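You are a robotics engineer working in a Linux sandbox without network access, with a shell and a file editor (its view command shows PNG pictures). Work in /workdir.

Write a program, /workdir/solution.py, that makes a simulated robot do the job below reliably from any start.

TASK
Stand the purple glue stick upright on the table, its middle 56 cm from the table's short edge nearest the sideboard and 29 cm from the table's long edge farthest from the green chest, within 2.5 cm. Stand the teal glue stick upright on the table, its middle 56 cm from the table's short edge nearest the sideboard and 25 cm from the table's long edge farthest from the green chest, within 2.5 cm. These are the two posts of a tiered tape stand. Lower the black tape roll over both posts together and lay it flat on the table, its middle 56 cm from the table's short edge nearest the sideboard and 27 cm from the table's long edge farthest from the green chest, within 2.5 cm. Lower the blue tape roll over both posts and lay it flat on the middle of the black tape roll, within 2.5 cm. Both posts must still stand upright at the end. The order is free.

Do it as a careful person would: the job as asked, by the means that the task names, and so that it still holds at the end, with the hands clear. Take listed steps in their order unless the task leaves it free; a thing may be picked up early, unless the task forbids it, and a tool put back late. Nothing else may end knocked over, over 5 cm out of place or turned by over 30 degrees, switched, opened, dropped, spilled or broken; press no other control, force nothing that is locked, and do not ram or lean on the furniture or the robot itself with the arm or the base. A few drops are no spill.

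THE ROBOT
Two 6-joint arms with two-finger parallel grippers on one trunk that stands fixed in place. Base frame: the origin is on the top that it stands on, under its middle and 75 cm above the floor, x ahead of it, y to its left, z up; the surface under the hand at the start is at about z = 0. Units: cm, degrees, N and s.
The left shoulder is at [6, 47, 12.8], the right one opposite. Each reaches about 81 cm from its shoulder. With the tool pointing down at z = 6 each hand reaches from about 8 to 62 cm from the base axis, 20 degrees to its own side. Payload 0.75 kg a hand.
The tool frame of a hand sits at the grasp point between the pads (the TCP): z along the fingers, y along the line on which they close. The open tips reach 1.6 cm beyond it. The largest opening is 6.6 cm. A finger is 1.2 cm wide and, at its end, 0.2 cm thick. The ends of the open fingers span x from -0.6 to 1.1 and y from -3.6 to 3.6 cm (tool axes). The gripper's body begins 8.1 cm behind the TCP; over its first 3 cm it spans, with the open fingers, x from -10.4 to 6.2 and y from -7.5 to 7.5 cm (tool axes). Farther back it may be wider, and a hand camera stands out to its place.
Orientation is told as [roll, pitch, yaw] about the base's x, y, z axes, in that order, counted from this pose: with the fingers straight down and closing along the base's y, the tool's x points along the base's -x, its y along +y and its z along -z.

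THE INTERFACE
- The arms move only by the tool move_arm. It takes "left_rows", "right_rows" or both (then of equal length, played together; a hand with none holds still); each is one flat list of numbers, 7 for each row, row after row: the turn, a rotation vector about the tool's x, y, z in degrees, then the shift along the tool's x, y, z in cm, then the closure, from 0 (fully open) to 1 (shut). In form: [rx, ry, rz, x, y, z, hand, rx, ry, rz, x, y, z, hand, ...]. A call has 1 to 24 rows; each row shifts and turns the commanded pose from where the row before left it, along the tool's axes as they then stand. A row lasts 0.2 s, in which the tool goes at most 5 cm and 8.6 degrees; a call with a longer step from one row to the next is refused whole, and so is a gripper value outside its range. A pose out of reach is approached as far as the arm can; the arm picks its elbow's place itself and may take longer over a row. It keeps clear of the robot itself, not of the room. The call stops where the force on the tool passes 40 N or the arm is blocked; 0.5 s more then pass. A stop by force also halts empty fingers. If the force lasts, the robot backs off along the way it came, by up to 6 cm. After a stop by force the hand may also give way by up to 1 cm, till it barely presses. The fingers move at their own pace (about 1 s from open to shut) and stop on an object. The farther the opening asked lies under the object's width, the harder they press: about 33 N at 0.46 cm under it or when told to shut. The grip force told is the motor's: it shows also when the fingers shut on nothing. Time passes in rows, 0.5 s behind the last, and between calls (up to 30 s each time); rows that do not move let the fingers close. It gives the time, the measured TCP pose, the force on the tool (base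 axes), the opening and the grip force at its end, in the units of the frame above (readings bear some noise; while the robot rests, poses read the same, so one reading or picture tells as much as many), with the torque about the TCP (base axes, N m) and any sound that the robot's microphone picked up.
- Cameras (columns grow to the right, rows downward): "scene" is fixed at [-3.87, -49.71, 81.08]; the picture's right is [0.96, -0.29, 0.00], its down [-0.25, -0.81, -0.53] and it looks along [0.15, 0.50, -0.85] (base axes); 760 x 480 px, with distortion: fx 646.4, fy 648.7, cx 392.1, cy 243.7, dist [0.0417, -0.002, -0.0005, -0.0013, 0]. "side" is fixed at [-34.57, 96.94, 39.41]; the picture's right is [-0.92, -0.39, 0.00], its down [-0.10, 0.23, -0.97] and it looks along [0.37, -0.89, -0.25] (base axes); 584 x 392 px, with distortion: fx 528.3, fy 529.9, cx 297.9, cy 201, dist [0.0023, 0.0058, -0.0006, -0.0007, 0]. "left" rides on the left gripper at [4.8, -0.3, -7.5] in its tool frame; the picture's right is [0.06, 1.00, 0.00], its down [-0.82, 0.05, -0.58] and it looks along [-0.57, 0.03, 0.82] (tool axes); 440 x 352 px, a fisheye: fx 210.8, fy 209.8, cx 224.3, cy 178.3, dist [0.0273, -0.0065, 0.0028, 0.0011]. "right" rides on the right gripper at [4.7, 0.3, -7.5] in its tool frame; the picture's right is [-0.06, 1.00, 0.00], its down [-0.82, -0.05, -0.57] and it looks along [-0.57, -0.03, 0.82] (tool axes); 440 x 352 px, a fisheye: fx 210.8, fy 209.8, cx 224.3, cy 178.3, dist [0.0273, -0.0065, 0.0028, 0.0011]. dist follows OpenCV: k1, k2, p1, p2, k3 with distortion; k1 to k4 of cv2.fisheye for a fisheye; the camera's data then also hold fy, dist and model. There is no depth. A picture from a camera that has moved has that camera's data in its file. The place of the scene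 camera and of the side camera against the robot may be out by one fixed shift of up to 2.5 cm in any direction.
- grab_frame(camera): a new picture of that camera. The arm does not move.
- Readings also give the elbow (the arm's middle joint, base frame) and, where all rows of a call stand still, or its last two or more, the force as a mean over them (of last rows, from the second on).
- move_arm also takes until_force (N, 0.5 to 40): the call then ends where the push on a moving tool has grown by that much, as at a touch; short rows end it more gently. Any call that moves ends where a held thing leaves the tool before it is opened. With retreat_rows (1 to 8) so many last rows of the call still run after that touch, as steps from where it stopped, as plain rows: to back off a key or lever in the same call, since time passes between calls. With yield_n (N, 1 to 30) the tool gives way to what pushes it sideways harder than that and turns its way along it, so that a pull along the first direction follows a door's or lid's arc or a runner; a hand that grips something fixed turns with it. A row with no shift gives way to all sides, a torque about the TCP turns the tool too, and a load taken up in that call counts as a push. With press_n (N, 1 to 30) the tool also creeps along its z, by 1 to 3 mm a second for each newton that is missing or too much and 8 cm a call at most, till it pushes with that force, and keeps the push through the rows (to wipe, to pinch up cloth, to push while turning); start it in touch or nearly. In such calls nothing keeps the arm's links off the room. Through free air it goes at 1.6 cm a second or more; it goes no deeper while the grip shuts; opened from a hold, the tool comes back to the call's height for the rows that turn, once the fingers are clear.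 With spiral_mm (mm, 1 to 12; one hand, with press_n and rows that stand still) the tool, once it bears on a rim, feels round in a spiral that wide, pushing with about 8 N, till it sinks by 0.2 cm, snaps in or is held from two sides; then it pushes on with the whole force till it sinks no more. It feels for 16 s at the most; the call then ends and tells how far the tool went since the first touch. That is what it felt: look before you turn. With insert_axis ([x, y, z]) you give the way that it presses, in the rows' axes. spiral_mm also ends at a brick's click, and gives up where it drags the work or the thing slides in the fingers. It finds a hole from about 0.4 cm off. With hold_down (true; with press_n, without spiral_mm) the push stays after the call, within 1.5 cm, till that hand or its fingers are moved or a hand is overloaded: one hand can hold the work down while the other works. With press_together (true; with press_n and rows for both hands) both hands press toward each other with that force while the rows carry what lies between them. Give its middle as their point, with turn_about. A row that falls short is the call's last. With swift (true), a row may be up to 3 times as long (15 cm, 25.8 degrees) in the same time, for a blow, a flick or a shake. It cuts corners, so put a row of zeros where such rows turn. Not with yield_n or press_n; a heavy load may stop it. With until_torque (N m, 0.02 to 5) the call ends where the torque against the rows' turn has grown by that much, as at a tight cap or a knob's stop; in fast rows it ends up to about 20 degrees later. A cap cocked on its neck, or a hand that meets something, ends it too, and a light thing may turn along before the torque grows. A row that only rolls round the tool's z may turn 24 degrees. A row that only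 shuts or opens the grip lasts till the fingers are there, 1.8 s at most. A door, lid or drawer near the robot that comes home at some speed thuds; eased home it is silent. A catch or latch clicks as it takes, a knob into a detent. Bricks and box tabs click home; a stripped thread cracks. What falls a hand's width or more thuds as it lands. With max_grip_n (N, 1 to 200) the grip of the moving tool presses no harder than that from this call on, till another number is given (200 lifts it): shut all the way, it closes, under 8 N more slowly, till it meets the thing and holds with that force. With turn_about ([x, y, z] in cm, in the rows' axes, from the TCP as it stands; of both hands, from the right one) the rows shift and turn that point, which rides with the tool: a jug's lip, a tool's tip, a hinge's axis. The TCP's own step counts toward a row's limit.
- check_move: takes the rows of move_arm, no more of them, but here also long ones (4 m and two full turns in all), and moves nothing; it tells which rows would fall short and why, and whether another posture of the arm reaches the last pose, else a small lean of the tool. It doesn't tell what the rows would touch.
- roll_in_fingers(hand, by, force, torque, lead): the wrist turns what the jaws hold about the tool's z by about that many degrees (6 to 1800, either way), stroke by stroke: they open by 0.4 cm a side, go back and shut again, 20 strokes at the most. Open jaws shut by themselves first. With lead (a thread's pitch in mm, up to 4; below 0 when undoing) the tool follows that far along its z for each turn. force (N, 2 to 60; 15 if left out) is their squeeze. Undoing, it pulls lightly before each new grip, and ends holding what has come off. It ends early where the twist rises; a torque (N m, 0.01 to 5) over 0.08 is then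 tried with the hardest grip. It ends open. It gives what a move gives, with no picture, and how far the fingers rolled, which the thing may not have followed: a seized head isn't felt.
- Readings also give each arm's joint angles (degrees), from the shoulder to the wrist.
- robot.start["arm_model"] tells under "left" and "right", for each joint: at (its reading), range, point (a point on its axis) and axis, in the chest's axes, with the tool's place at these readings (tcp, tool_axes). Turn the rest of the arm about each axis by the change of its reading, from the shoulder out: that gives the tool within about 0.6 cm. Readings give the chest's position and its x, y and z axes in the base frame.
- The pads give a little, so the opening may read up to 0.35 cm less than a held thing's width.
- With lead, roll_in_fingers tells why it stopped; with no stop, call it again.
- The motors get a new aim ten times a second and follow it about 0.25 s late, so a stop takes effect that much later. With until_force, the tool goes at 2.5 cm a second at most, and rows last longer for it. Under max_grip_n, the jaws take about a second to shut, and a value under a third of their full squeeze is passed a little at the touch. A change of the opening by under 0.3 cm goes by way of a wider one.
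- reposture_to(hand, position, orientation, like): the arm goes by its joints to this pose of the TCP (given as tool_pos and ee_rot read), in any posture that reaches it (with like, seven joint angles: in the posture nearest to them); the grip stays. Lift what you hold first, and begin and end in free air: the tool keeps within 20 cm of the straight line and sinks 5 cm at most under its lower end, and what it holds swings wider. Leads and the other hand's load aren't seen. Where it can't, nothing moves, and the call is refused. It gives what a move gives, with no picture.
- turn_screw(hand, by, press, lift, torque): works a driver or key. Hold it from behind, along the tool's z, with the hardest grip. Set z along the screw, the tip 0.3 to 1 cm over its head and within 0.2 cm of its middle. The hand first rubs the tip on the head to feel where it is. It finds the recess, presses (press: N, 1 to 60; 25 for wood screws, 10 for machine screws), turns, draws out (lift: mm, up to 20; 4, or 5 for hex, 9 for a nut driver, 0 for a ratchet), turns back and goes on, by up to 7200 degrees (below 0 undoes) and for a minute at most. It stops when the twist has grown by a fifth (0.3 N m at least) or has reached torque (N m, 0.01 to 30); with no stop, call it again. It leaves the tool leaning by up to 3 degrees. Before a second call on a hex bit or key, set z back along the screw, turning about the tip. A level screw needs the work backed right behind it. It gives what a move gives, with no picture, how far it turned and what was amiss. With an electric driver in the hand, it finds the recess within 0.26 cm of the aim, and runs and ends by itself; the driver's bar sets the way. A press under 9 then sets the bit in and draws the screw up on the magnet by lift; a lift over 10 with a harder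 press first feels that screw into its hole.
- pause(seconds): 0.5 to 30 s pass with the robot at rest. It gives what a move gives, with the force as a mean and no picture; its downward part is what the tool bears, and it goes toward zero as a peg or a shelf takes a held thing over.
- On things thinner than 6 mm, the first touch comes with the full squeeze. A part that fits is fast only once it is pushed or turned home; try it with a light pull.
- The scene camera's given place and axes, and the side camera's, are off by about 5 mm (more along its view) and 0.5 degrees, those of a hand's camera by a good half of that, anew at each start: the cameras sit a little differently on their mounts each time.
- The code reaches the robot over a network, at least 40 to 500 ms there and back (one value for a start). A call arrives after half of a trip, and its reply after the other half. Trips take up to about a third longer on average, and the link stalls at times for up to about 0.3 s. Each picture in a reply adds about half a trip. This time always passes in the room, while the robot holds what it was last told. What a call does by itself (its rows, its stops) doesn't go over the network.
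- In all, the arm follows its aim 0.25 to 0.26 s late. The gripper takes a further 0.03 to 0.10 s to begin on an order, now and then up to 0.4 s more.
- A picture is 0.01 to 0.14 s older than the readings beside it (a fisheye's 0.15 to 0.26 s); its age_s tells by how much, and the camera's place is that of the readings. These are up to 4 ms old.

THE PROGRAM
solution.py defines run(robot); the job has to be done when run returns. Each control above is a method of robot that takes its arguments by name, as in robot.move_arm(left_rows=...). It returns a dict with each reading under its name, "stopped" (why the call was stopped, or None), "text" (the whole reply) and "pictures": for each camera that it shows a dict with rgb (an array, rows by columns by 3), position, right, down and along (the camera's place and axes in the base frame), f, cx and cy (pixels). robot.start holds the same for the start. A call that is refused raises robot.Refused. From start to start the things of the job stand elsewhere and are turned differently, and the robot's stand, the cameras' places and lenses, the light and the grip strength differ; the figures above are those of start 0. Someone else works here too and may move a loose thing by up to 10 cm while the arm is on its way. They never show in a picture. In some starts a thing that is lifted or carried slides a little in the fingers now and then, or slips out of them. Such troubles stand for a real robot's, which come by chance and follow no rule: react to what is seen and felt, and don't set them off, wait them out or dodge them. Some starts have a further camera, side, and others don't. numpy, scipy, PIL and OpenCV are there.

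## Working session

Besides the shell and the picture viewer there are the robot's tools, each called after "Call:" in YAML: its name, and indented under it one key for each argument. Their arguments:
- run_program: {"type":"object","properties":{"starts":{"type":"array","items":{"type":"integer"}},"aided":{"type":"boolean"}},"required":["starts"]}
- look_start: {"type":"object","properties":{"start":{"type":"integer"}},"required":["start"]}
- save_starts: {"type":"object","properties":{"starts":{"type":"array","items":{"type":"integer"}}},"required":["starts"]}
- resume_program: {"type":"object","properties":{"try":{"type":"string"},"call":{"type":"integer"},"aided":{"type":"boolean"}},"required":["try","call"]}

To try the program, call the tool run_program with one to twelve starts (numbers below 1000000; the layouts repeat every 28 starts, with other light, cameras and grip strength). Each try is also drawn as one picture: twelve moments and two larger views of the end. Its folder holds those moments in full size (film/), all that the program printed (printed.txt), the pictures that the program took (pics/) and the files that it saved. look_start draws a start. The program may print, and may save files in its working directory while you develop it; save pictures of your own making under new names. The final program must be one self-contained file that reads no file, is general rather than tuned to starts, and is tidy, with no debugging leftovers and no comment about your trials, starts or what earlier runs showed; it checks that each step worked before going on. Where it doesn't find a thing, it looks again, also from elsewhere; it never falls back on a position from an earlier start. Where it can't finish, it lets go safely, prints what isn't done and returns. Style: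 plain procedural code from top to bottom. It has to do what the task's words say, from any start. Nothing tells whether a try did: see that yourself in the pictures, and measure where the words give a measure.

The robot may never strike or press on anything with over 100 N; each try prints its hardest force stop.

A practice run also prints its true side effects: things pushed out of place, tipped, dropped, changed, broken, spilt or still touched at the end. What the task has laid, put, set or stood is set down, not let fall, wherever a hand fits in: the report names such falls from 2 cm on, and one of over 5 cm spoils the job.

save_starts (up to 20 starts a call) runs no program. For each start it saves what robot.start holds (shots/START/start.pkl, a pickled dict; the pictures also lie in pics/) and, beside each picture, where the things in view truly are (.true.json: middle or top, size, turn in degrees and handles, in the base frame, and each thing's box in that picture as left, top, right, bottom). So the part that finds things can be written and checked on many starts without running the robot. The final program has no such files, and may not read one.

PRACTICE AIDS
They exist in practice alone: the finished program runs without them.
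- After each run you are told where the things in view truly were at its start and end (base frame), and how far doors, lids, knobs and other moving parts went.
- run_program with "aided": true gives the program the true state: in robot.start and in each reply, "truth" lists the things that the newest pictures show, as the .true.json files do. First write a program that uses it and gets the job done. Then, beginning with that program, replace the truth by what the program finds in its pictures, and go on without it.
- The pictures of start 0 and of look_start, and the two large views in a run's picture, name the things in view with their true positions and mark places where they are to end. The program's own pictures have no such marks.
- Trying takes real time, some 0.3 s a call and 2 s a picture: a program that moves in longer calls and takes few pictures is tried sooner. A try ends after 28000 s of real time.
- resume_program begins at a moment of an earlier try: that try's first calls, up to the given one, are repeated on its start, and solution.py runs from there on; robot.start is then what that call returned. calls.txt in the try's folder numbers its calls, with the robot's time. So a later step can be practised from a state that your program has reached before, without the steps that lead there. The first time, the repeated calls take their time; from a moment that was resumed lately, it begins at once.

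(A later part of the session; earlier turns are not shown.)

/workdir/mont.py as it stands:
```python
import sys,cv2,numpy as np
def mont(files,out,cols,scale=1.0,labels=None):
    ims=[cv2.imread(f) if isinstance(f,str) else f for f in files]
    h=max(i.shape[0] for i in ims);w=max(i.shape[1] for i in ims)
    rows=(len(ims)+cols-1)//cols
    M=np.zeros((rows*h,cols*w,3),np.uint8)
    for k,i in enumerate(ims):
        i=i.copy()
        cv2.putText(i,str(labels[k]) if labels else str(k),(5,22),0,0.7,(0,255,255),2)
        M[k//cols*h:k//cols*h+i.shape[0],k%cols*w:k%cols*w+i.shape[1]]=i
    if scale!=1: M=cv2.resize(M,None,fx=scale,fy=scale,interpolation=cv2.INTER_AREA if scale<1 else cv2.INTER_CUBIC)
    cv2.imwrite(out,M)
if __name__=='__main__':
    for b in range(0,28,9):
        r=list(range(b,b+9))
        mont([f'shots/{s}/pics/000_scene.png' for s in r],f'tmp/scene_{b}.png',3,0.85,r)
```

View /workdir/tmp/scene_0.png

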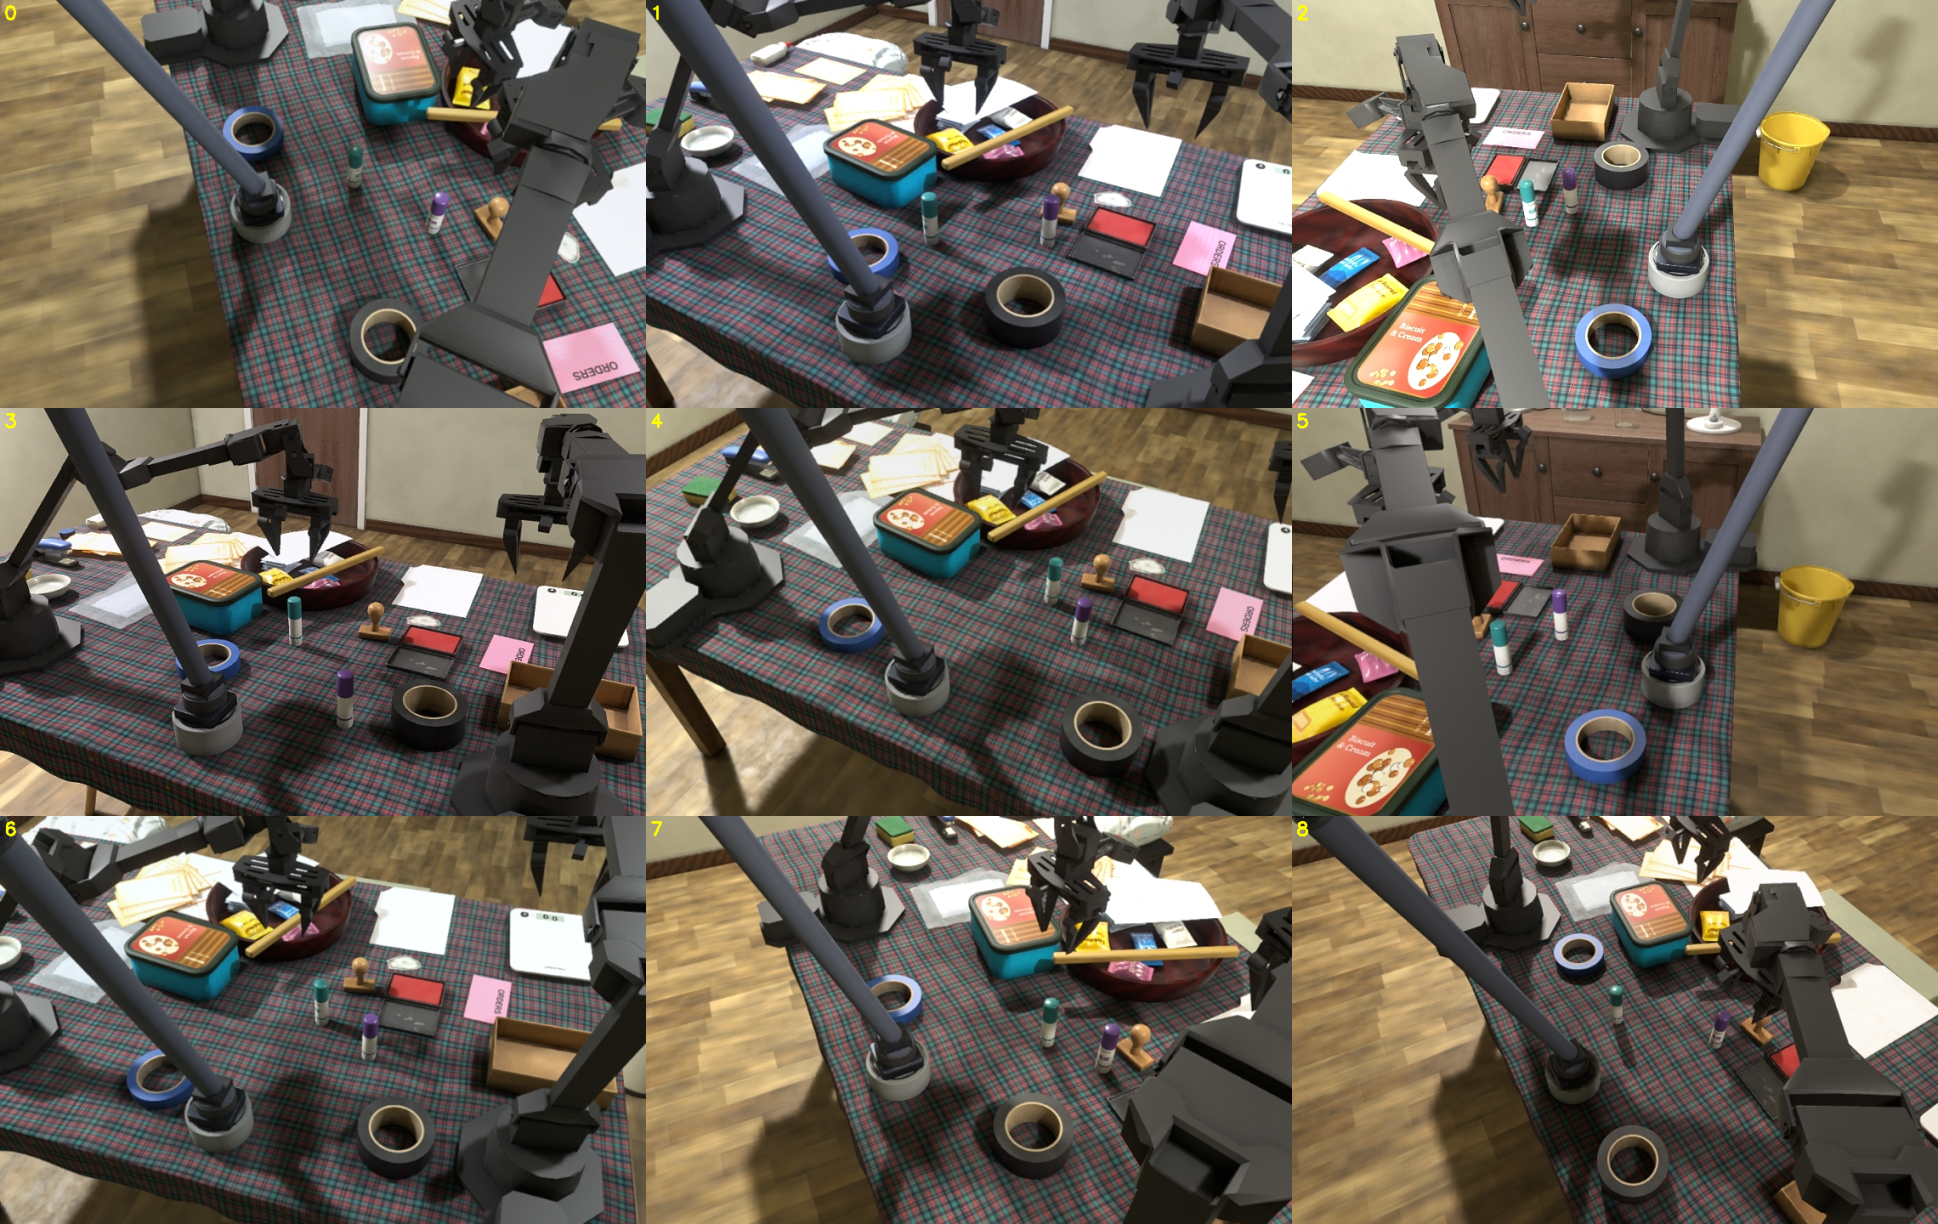

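View /workdir/tmp/scene_9.png

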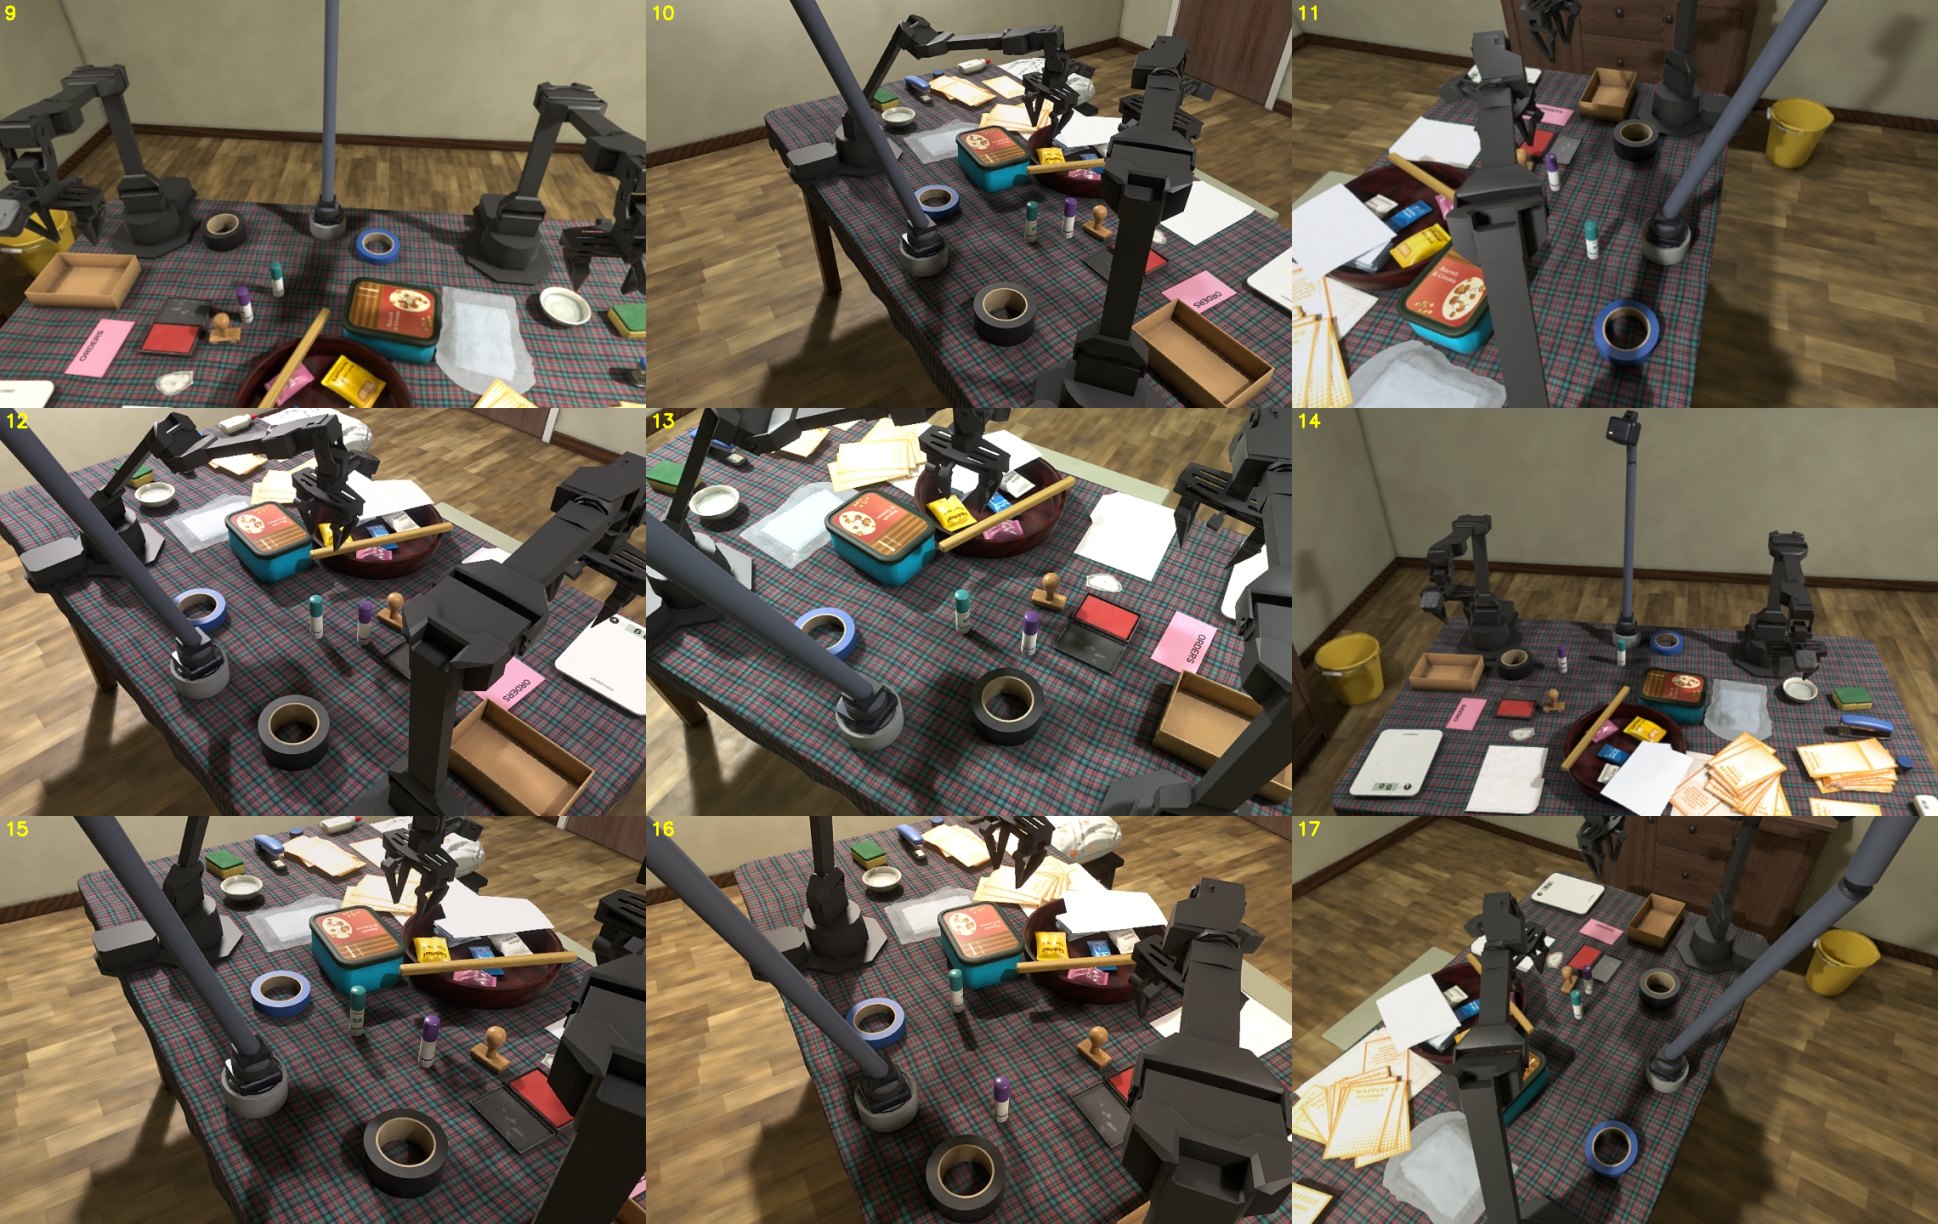

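View /workdir/tmp/scene_18.png

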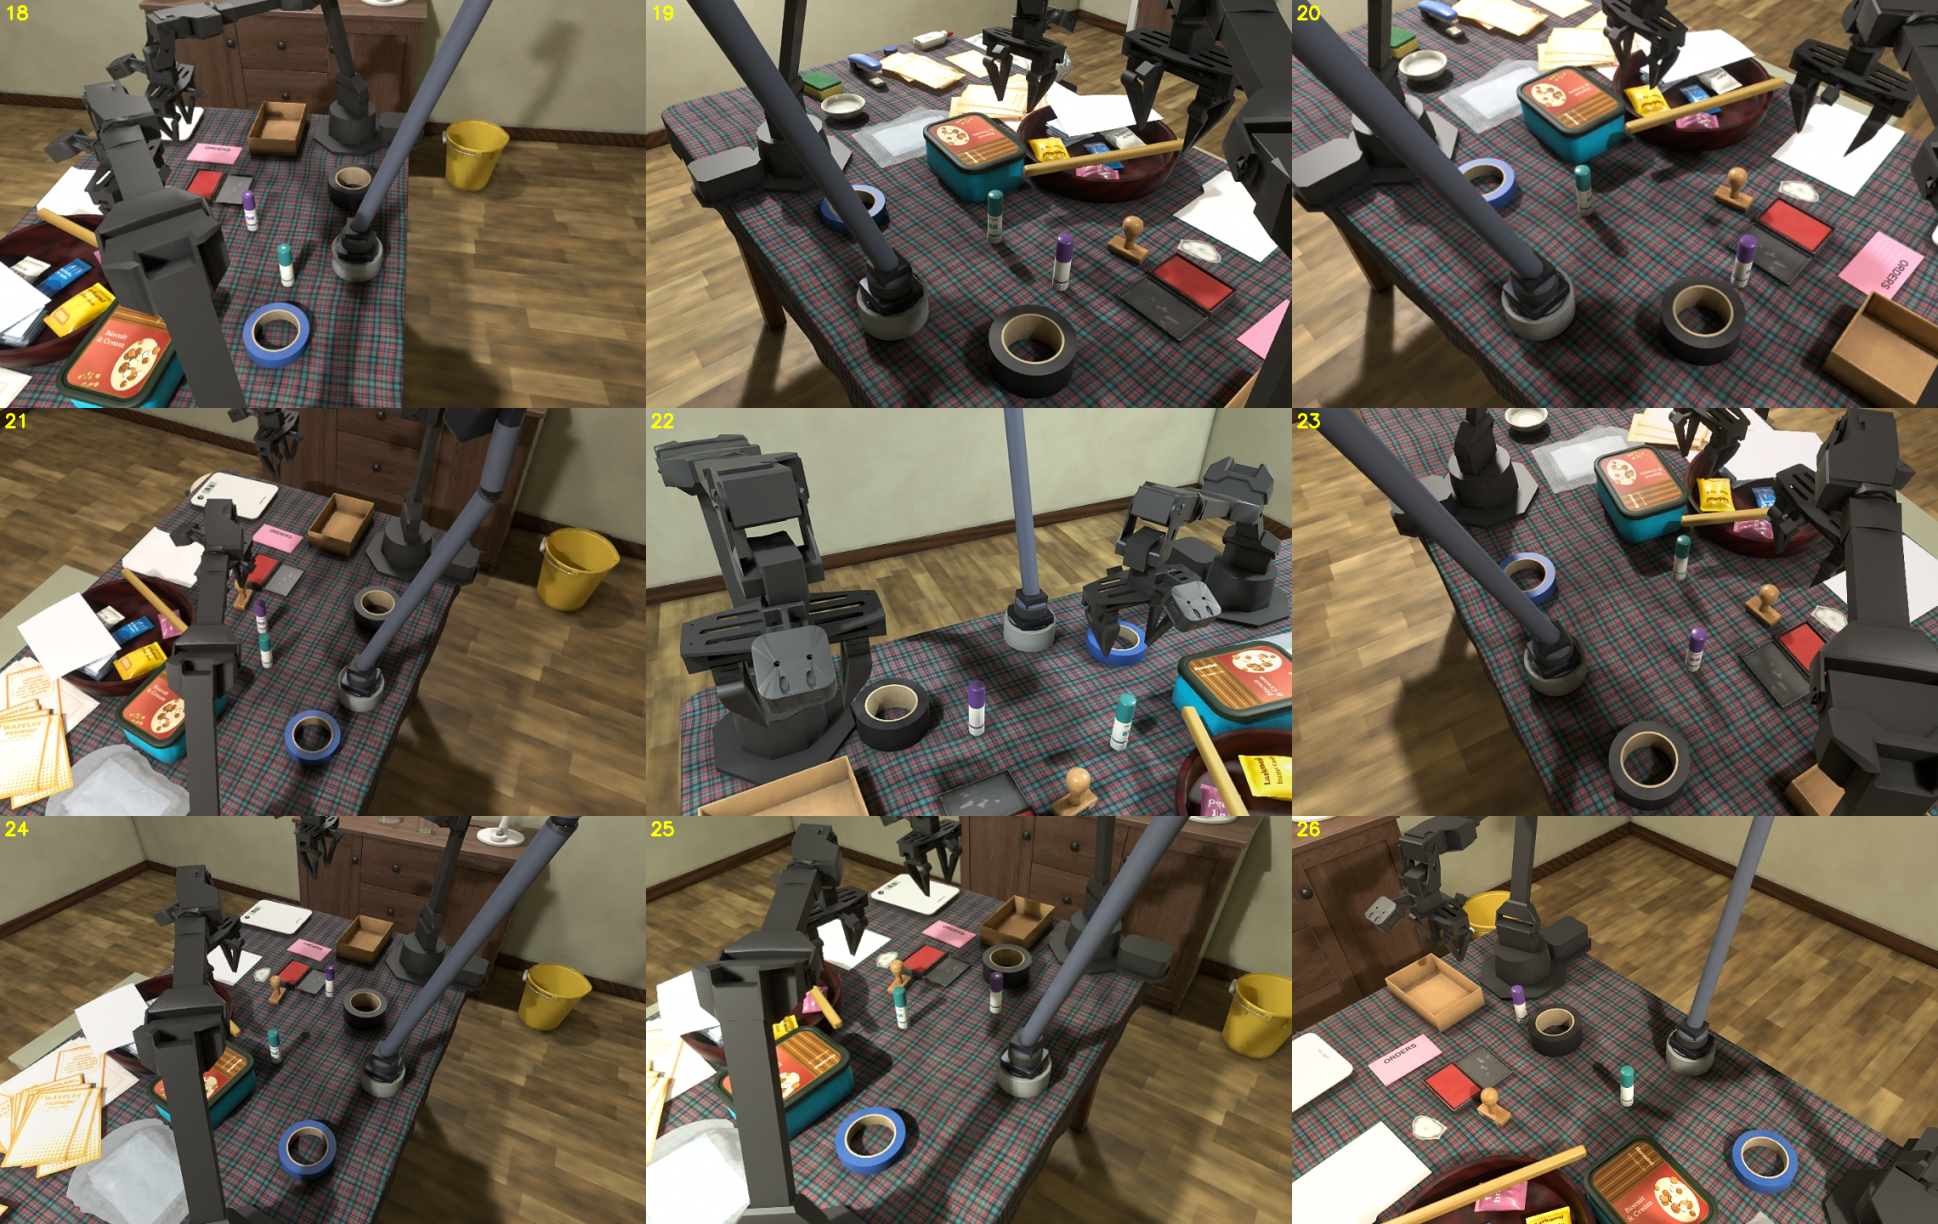

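Call:
look_start:
  start: 14

```text
time_s: 0.0
left_tool_pos: [39.55, 46.99, 20.44]
left_ee_rot: [0.1, 0.5, 0.0]
left_force: [-0.5, -0.7, -0.3]
left_torque: [0.01, 0.02, 0.02]
left_grip_width: 6.63
left_gripper_force: 0.1
left_joint angles: [0.1, -3.9, 0.0, 99.2, -0.1, 85.4, 0.1]
left_elbow: [9.77, 46.91, 42.79]
right_tool_pos: [33.72, -44.07, 27.99]
right_ee_rot: [-0.2, 0.3, 0.0]
right_force: [0.4, -0.2, -0.9]
right_torque: [0.04, 0.0, 0.01]
right_grip_width: 6.59
right_gripper_force: 0.2
right_joint angles: [6.1, -14.3, 0.0, 95.4, -0.2, 99.3, 6.0]
right_elbow: [4.43, -47.5, 43.1]
chest position: [0.02, -0.01, 12.8]
chest axes: [[1.0, 0.0, 0.0], [0.0, 1.0, 0.0], [0.0, 0.0, 1.0]]
pictures: runs/003_start14/pics/000_scene.png, runs/003_start14/pics/000_right.png, runs/003_start14/pics/000_left.png, runs/003_start14/pics/000_side.png
```

Call:
look_start:
  start: 25

```text
time_s: 0.0
left_tool_pos: [34.46, 8.29, 19.8]
left_ee_rot: [0.6, 0.4, -0.1]
left_force: [-0.3, -0.6, 0.7]
left_torque: [0.01, 0.05, -0.01]
left_grip_width: 6.6
left_gripper_force: 0.0
left_joint angles: [53.7, 25.9, 0.0, 59.2, 0.0, 95.7, 53.6]
left_elbow: [16.95, 32.46, 37.31]
right_tool_pos: [31.36, -16.38, 23.96]
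right_ee_rot: [-0.4, 0.3, 0.0]
right_force: [0.0, -1.4, -1.2]
right_torque: [-0.01, -0.01, 0.01]
right_grip_width: 6.6
right_gripper_force: 0.1
right_joint angles: [50.4, 7.9, 0.0, 77.8, 0.0, 94.8, 50.3]
right_elbow: [12.16, -39.15, 41.55]
chest position: [0.01, -0.01, 12.81]
chest axes: [[1.0, 0.0, 0.0], [0.0, 1.0, 0.0], [0.0, 0.0, 1.0]]
pictures: runs/004_start25/pics/000_scene.png, runs/004_start25/pics/000_right.png, runs/004_start25/pics/000_left.png, runs/004_start25/pics/000_side.png
```

```bash
cd /workdir; python3 -c "
from mont import mont
mont(['runs/003_start14/pics/000_scene.png','runs/004_start25/pics/000_scene.png','runs/003_start14/pics/000_side.png','runs/004_start25/pics/000_side.png'],'tmp/a.png',2,1.3)
"; ls runs/003_start14 runs/003_start14/pics
```

```text
runs/003_start14:
pics

runs/003_start14/pics:
000_left.json
000_left.png
000_right.json
000_right.png
000_scene.json
000_scene.png
000_side.json
000_side.png
```

View /workdir/tmp/a.png

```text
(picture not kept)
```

```bash
cd /workdir; cat > geo.py <<'E'
import numpy as np,cv2,pickle,json,glob
def axes(p): return np.array([p['right'],p['down'],p['along']],float)
def project(p,P):
    P=np.asarray(P,float); c=(P-np.asarray(p['position']))@axes(p).T
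    d=np.asarray(p['dist'])
    if p['model']=='fisheye':
        r=np.hypot(c[...,0],c[...,1])+1e-9; th=np.arctan2(r,c[...,2]); t2=th*th
        s=th*(1+t2*(d[0]+t2*(d[1]+t2*(d[2]+t2*d[3]))))/r
        x,y=c[...,0]*s,c[...,1]*s
        bad=th>1.5
    else:
        z=np.maximum(c[...,2],1e-3); a,b=c[...,0]/z,c[...,1]/z; r2=a*a+b*b
        k=1+r2*(d[0]+r2*(d[1]+r2*d[4]))
        x=a*k+2*d[2]*a*b+d[3]*(r2+2*a*a); y=b*k+d[2]*(r2+2*b*b)+2*d[3]*a*b
        bad=(c[...,2]<1)|(r2>1.5)
    uv=np.stack([x*p['f']+p['cx'],y*p['fy']+p['cy']],-1)
    uv[bad]=-1e4
    return uv
def topview(p,x0,x1,y0,y1,res,z=0):
    xs=np.arange(x1,x0,-res); ys=np.arange(y1,y0,-res)
    X,Y=np.meshgrid(xs,ys,indexing='ij')
    uv=project(p,np.stack([X,Y,np.full_like(X,z)],-1)).astype(np.float32)
    return cv2.remap(p['rgb'],uv[...,0],uv[...,1],cv2.INTER_LINEAR)
def load(s): return pickle.load(open(f'shots/{s}/start.pkl','rb'))
def truth(s):
    th={}
    for f in glob.glob(f'shots/{s}/pics/*.true.json'):
        for t in json.load(open(f))['things']:
            th[(t['name'],tuple(t.get('centre',t.get('top'))))]=t
    return list(th.values())
def loadpic(f):
    p=json.load(open(f.replace('.png','.json'))); p['rgb']=cv2.imread(f)[...,::-1].copy(); return p
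E
cat > t1.py <<'E'
from geo import *
from mont import mont
ims=[];lab=[]
for s,c in [(14,'scene'),(25,'scene'),(2,'scene'),(17,'scene'),(24,'scene'),(0,'right'),(14,'right'),(12,'right')]:
    d=load(s); T=[t for t in truth(s) if t['name']=='work table'][0]
    res=.25
    im=topview(d['pictures'][c],-25,85,-85,35,res)[...,::-1].copy()
    yc=T['top'][1]
    for m,col in((0,(0,255,255)),(2,(0,255,0))):
        x=-8-m;y=yc-74.15-m
        for k in range(0,480,16):
            cv2.line(im,(k,int((85-x)/res)),(k+4,int((85-x)/res)),col,1)
            cv2.line(im,(int((35-y)/res),k),(int((35-y)/res),k+4),col,1)
    ims.append(im);lab.append(f'{s}{c}')
mont(ims,'tmp/a.png',4,1,lab)
E
python3 t1.py
```

```text
(no output)
```

View /workdir/tmp/a.png

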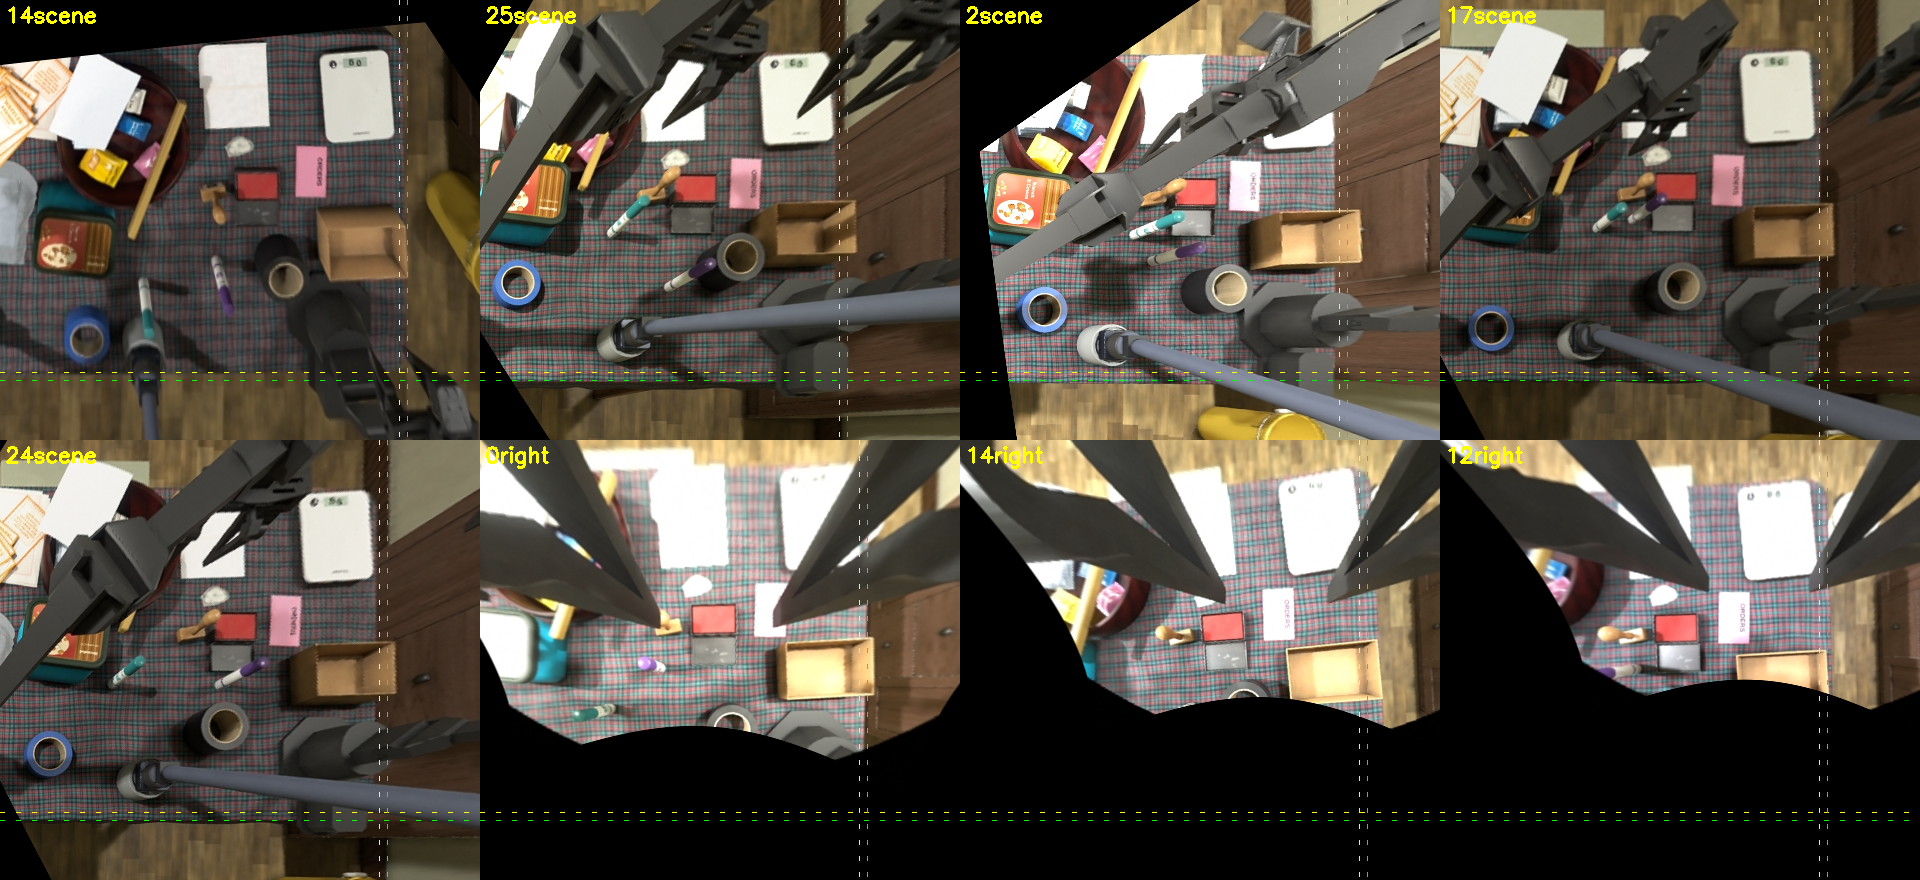

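```bash
cd /workdir; cat > cal.py <<'E'
from geo import *
from scipy.optimize import least_squares
from scipy.spatial.transform import Rotation as Rot
A=np.linspace(0,2*np.pi,72,endpoint=False)
def moved(p,v):
    q=dict(p); R=Rot.from_rotvec(np.radians(v[3:6])).as_matrix()
    q['position']=np.asarray(p['position'])+v[:3]
    for k in('right','down','along'): q[k]=R@np.asarray(p[k])
    return q
def pts(t):
    c=t['centre'];s=t['size'];z0,z1=t['foot_top_z']
    if t.get('tilt',0)>1: return None
    if t['name'] in('glue stick','duct tape','masking tape'):
        r=(s[0]+s[1])/4
        return np.concatenate([np.c_[c[0]+r*np.cos(A),c[1]+r*np.sin(A),np.full(72,z)] for z in(z0,z1)])
    if t['name'] in('ink pad','index card','packing box'):
        a=np.radians(t['yaw']);R=np.array([[np.cos(a),-np.sin(a)],[np.sin(a),np.cos(a)]])
        return np.array([[*(R@[i*s[0]/2,j*s[1]/2]+c[:2]),z] for i in(-1,1) for j in(-1,1) for z in(z0,z1)])
def fit(p,things,sp=3,sr=1,names=('glue stick','duct tape','masking tape','index card','packing box','ink pad')):
    obs=[(pts(t),np.array(t['box'])+.5,t['name']) for t in things if 'box' in t and t['name'] in names and pts(t) is not None]
    def res(v):
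        q=moved(p,v);r=[]
        for P,b,n in obs:
            uv=project(q,P); w=1 if n in names[:3] else .3
            r+=list(w*(np.r_[uv.min(0),uv.max(0)]-b))
        return np.r_[r,v[:3]/sp*.5,v[3:]/sr*.5]
    o=least_squares(res,np.zeros(6),loss='soft_l1',f_scale=.7)
    return moved(p,o.x),o.x,np.abs(o.fun[:-6]),len(obs)
if __name__=='__main__':
    np.set_printoptions(precision=2,suppress=True,linewidth=200)
    st=[]
    for s in range(40):
        d=load(s);yc=[t for t in truth(s) if t['name']=='work table'][0]['top'][1]
        out=[]
        for c in('scene','side'):
            if c not in d['pictures']: continue
            q,v,r,n=fit(d['pictures'][c],json.load(open(f'shots/{s}/pics/000_{c}.true.json'))['things'],2,.5)
            out.append(f'{c} {v} {np.median(r):.2f} {n}')
            if c=='scene':
                im=topview(q,-20,80,-75+yc-14.2,50+yc-14.2,.1).astype(np.float32); im[im.sum(2)==0]=np.nan; st.append(im.astype(np.float16))
        if s<12: print(s,*out)
    st=np.array(st); M=np.zeros(st.shape[1:],np.float32)
    for i in range(0,1000,100): M[i:i+100]=np.nanmedian(st[:,i:i+100].astype(np.float32),0)
    M=np.nan_to_num(M).astype(np.uint8)[...,::-1].copy()
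    cv2.imwrite('tmp/mosaic.png',M)
    M=np.clip(M*1.5,0,255).astype(np.uint8)
    for m,col in((0,(0,255,255)),(2,(0,255,0))):
        x=-8-m;y=-59.95-m
        for k in range(0,1250,40):
            cv2.line(M,(k,int((80-x)*10)),(k+8,int((80-x)*10)),col,1)
            cv2.line(M,(int((50-y)*10),k),(int((50-y)*10),k+8),col,1)
    cv2.imwrite('tmp/a.png',M)
E
python3 cal.py 2>&1 | grep -v Warn
```

```text
0 scene [ 0.96  0.3   2.07 -0.49  0.01 -0.5 ] 0.29 5 side [ 1.51  0.33  1.75  0.03  0.26 -0.05] 0.22 5
1 scene [-0.88  0.29  0.92 -0.27  0.24 -0.06] 0.23 6 side [-0.85  0.49  2.57  0.62 -0.12 -0.18] 0.29 6
2 scene [ 0.49  0.27  1.62 -0.09 -0.27  0.51] 0.16 4 side [-0.23  0.2   1.25  0.01 -0.09 -0.06] 0.22 4
3 scene [-0.48 -0.28  1.56 -0.15 -0.14 -0.08] 0.26 7 side [-0.53 -0.93  1.56 -0.27  0.07 -0.28] 0.25 7
4 scene [-0.4   0.93  1.66 -0.26 -0.16  0.35] 0.35 7 side [-0.59 -0.98  2.17  0.1   0.09 -0.48] 0.20 5
5 scene [-0.34 -0.03  2.59  0.37  0.2   0.34] 0.20 7 side [ 0.47 -0.84  2.2   0.28 -0.    0.04] 0.25 7
6 scene [-0.01  0.83  1.69  0.03  0.19  0.01] 0.22 7 side [ 0.43  0.44  1.83  0.45 -0.15  0.02] 0.19 7
7 scene [-0.45 -0.14  2.64 -0.79  0.14 -0.18] 1.85 7 side [ 0.35  0.13  1.63 -0.03  0.23 -0.02] 0.25 7
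8 scene [ 0.17  0.15  1.65 -0.11 -0.23  0.15] 0.16 5 side [ 0.49 -0.42  1.39 -0.23  0.06 -0.23] 0.16 5
9 scene [-0.91 -0.37  1.4  -0.24 -0.11  0.19] 0.21 6 side [-1.19 -0.28  1.44  0.16 -0.04  0.22] 0.20 6
10 scene [-0.16 -0.51  2.72 -0.32  0.09 -0.17] 0.31 5 side [ 0.67 -0.25  1.56  0.05  0.01 -0.06] 0.31 5
11 scene [ 0.16  0.13  1.23 -0.   -0.22 -0.37] 0.20 6 side [-0.54  0.46  2.2   0.05 -0.21 -0.1 ] 0.20 6
```

View /workdir/tmp/a.png

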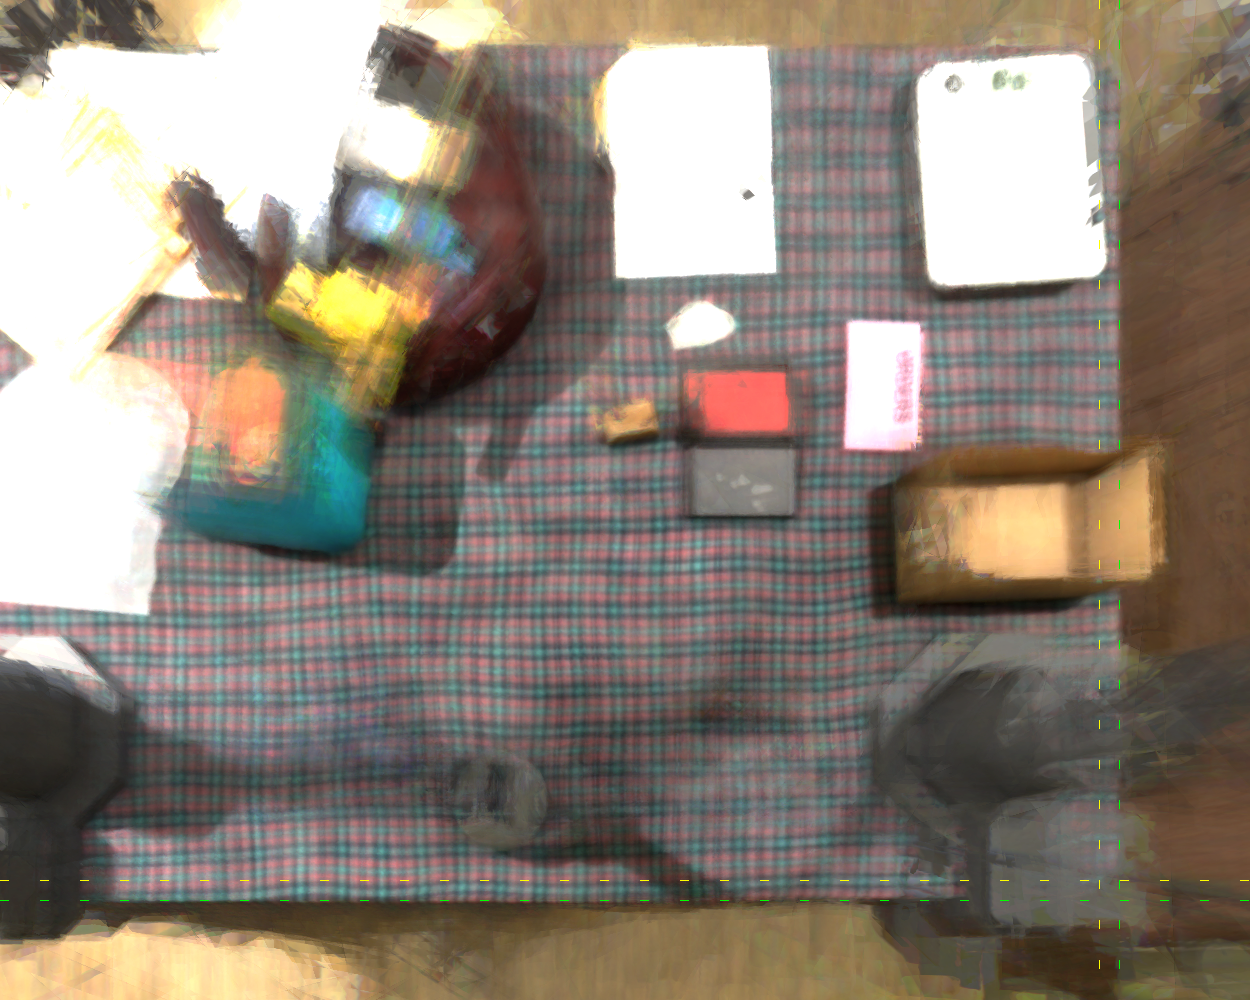

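```bash
cd /workdir; cat > solution.py <<'E'
import numpy as np, pickle, time
from scipy.spatial.transform import Rotation as Rot
R0=np.diag([-1.,1,-1])
def ori(r,p,y): return Rot.from_euler('xyz',[r,p,y],degrees=True).as_matrix()@R0
def run(robot):
    S={'r':robot.start}; log=[]
    def pose(h): return np.array(S['r'][h+'_tool_pos']),ori(*S['r'][h+'_ee_rot'])
    def go(h,p,R,g=0,step=3.5):
        p0,Ra=pose(h); w=Rot.from_matrix(Ra.T@R).as_rotvec(degrees=True); d=np.array(p)-p0
        n=int(max(1,np.ceil(np.linalg.norm(d)/step),np.ceil(np.linalg.norm(w)/8)))
        rows=[]
        for k in range(n):
            Rk=Ra@Rot.from_rotvec(w*k/n,degrees=True).as_matrix()
            rows.append([*(w/n),*(Rk.T@d/n),g])
        for i in range(0,n,24):
            S['r']=robot.move_arm(**{h+'_rows':[float(x) for r in rows[i:i+24] for x in r]})
        r=S['r']
        print(h,'aim',np.round(p,1),'got',r[h+'_tool_pos'],r[h+'_ee_rot'],'F',r[h+'_force'],r['stopped'],list(r['pictures']),r['time_s'],r[h+'_joint angles'])
    def snap(tag,cams):
        for c in cams:
            r=robot.grab_frame(camera=c); log.append((tag,c,r))
    h='right'
    for k in range(3):
        S['r']=robot.move_arm(right_rows=[0]*7); print(S['r']['right_tool_pos'],S['r']['time_s'])
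    print(S['r']['text'])
    go('right',[35,-47,28],ori(0,0,0)); go('left',[35,47,28],ori(0,0,0))
    snap('park',['scene','side','right','left'])
    print(log[0][2].keys(), log[0][2]['text'])
    for p,o in [([42,-55,22],(0,0,0)),([30,-30,22],(0,0,0)),([20,-10,24],(0,0,0)),([20,-10,15],(0,0,0)),([17,-10,15],(0,0,0)),([20,-10,15],(0,0,0)),([23,-10,15],(0,0,0)),([20,-10,15],(0,0,0)),([20,-10,15],(0,0,45)),([20,-10,15],(0,0,90)),([10,-20,20],(0,0,90)),([5,-22,22],(0,15,90)),([20,-20,20],(0,0,0)),([20,-20,20],(0,0,-45)),([20,-20,20],(0,25,0))]:
        go(h,p,ori(*o)); go(h,p,ori(*o)); snap('r',['right'])
    go('right',[35,-47,28],ori(0,0,0))
    h='left'
    for p,o in [([25,25,24],(0,0,0)),([12,20,20],(0,0,0)),([12,20,12],(0,0,0)),([18,10,20],(0,0,0)),([17,0,16],(0,0,0)),([17,-3,15],(0,0,0)),([17,0,16],(0,0,-60)),([17,-3,20],(0,20,0)),([17,10,20],(0,0,0))]:
        go(h,p,ori(*o)); go(h,p,ori(*o)); snap('l',['left'])
    snap('open',['side','scene'])
    go(h,[17,10,20],ori(0,0,0),1); S['r']=robot.move_arm(left_rows=[0]*6+[1]); snap('shut',['left','side','scene'])
    for g in(.25,.5,.75):
        S['r']=robot.move_arm(left_rows=[0]*6+[g]); print(g,S['r']['left_grip_width']); snap('g',['left'])
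    pickle.dump(log,open('log.pkl','wb'))
E
```

```text
(no output)
```

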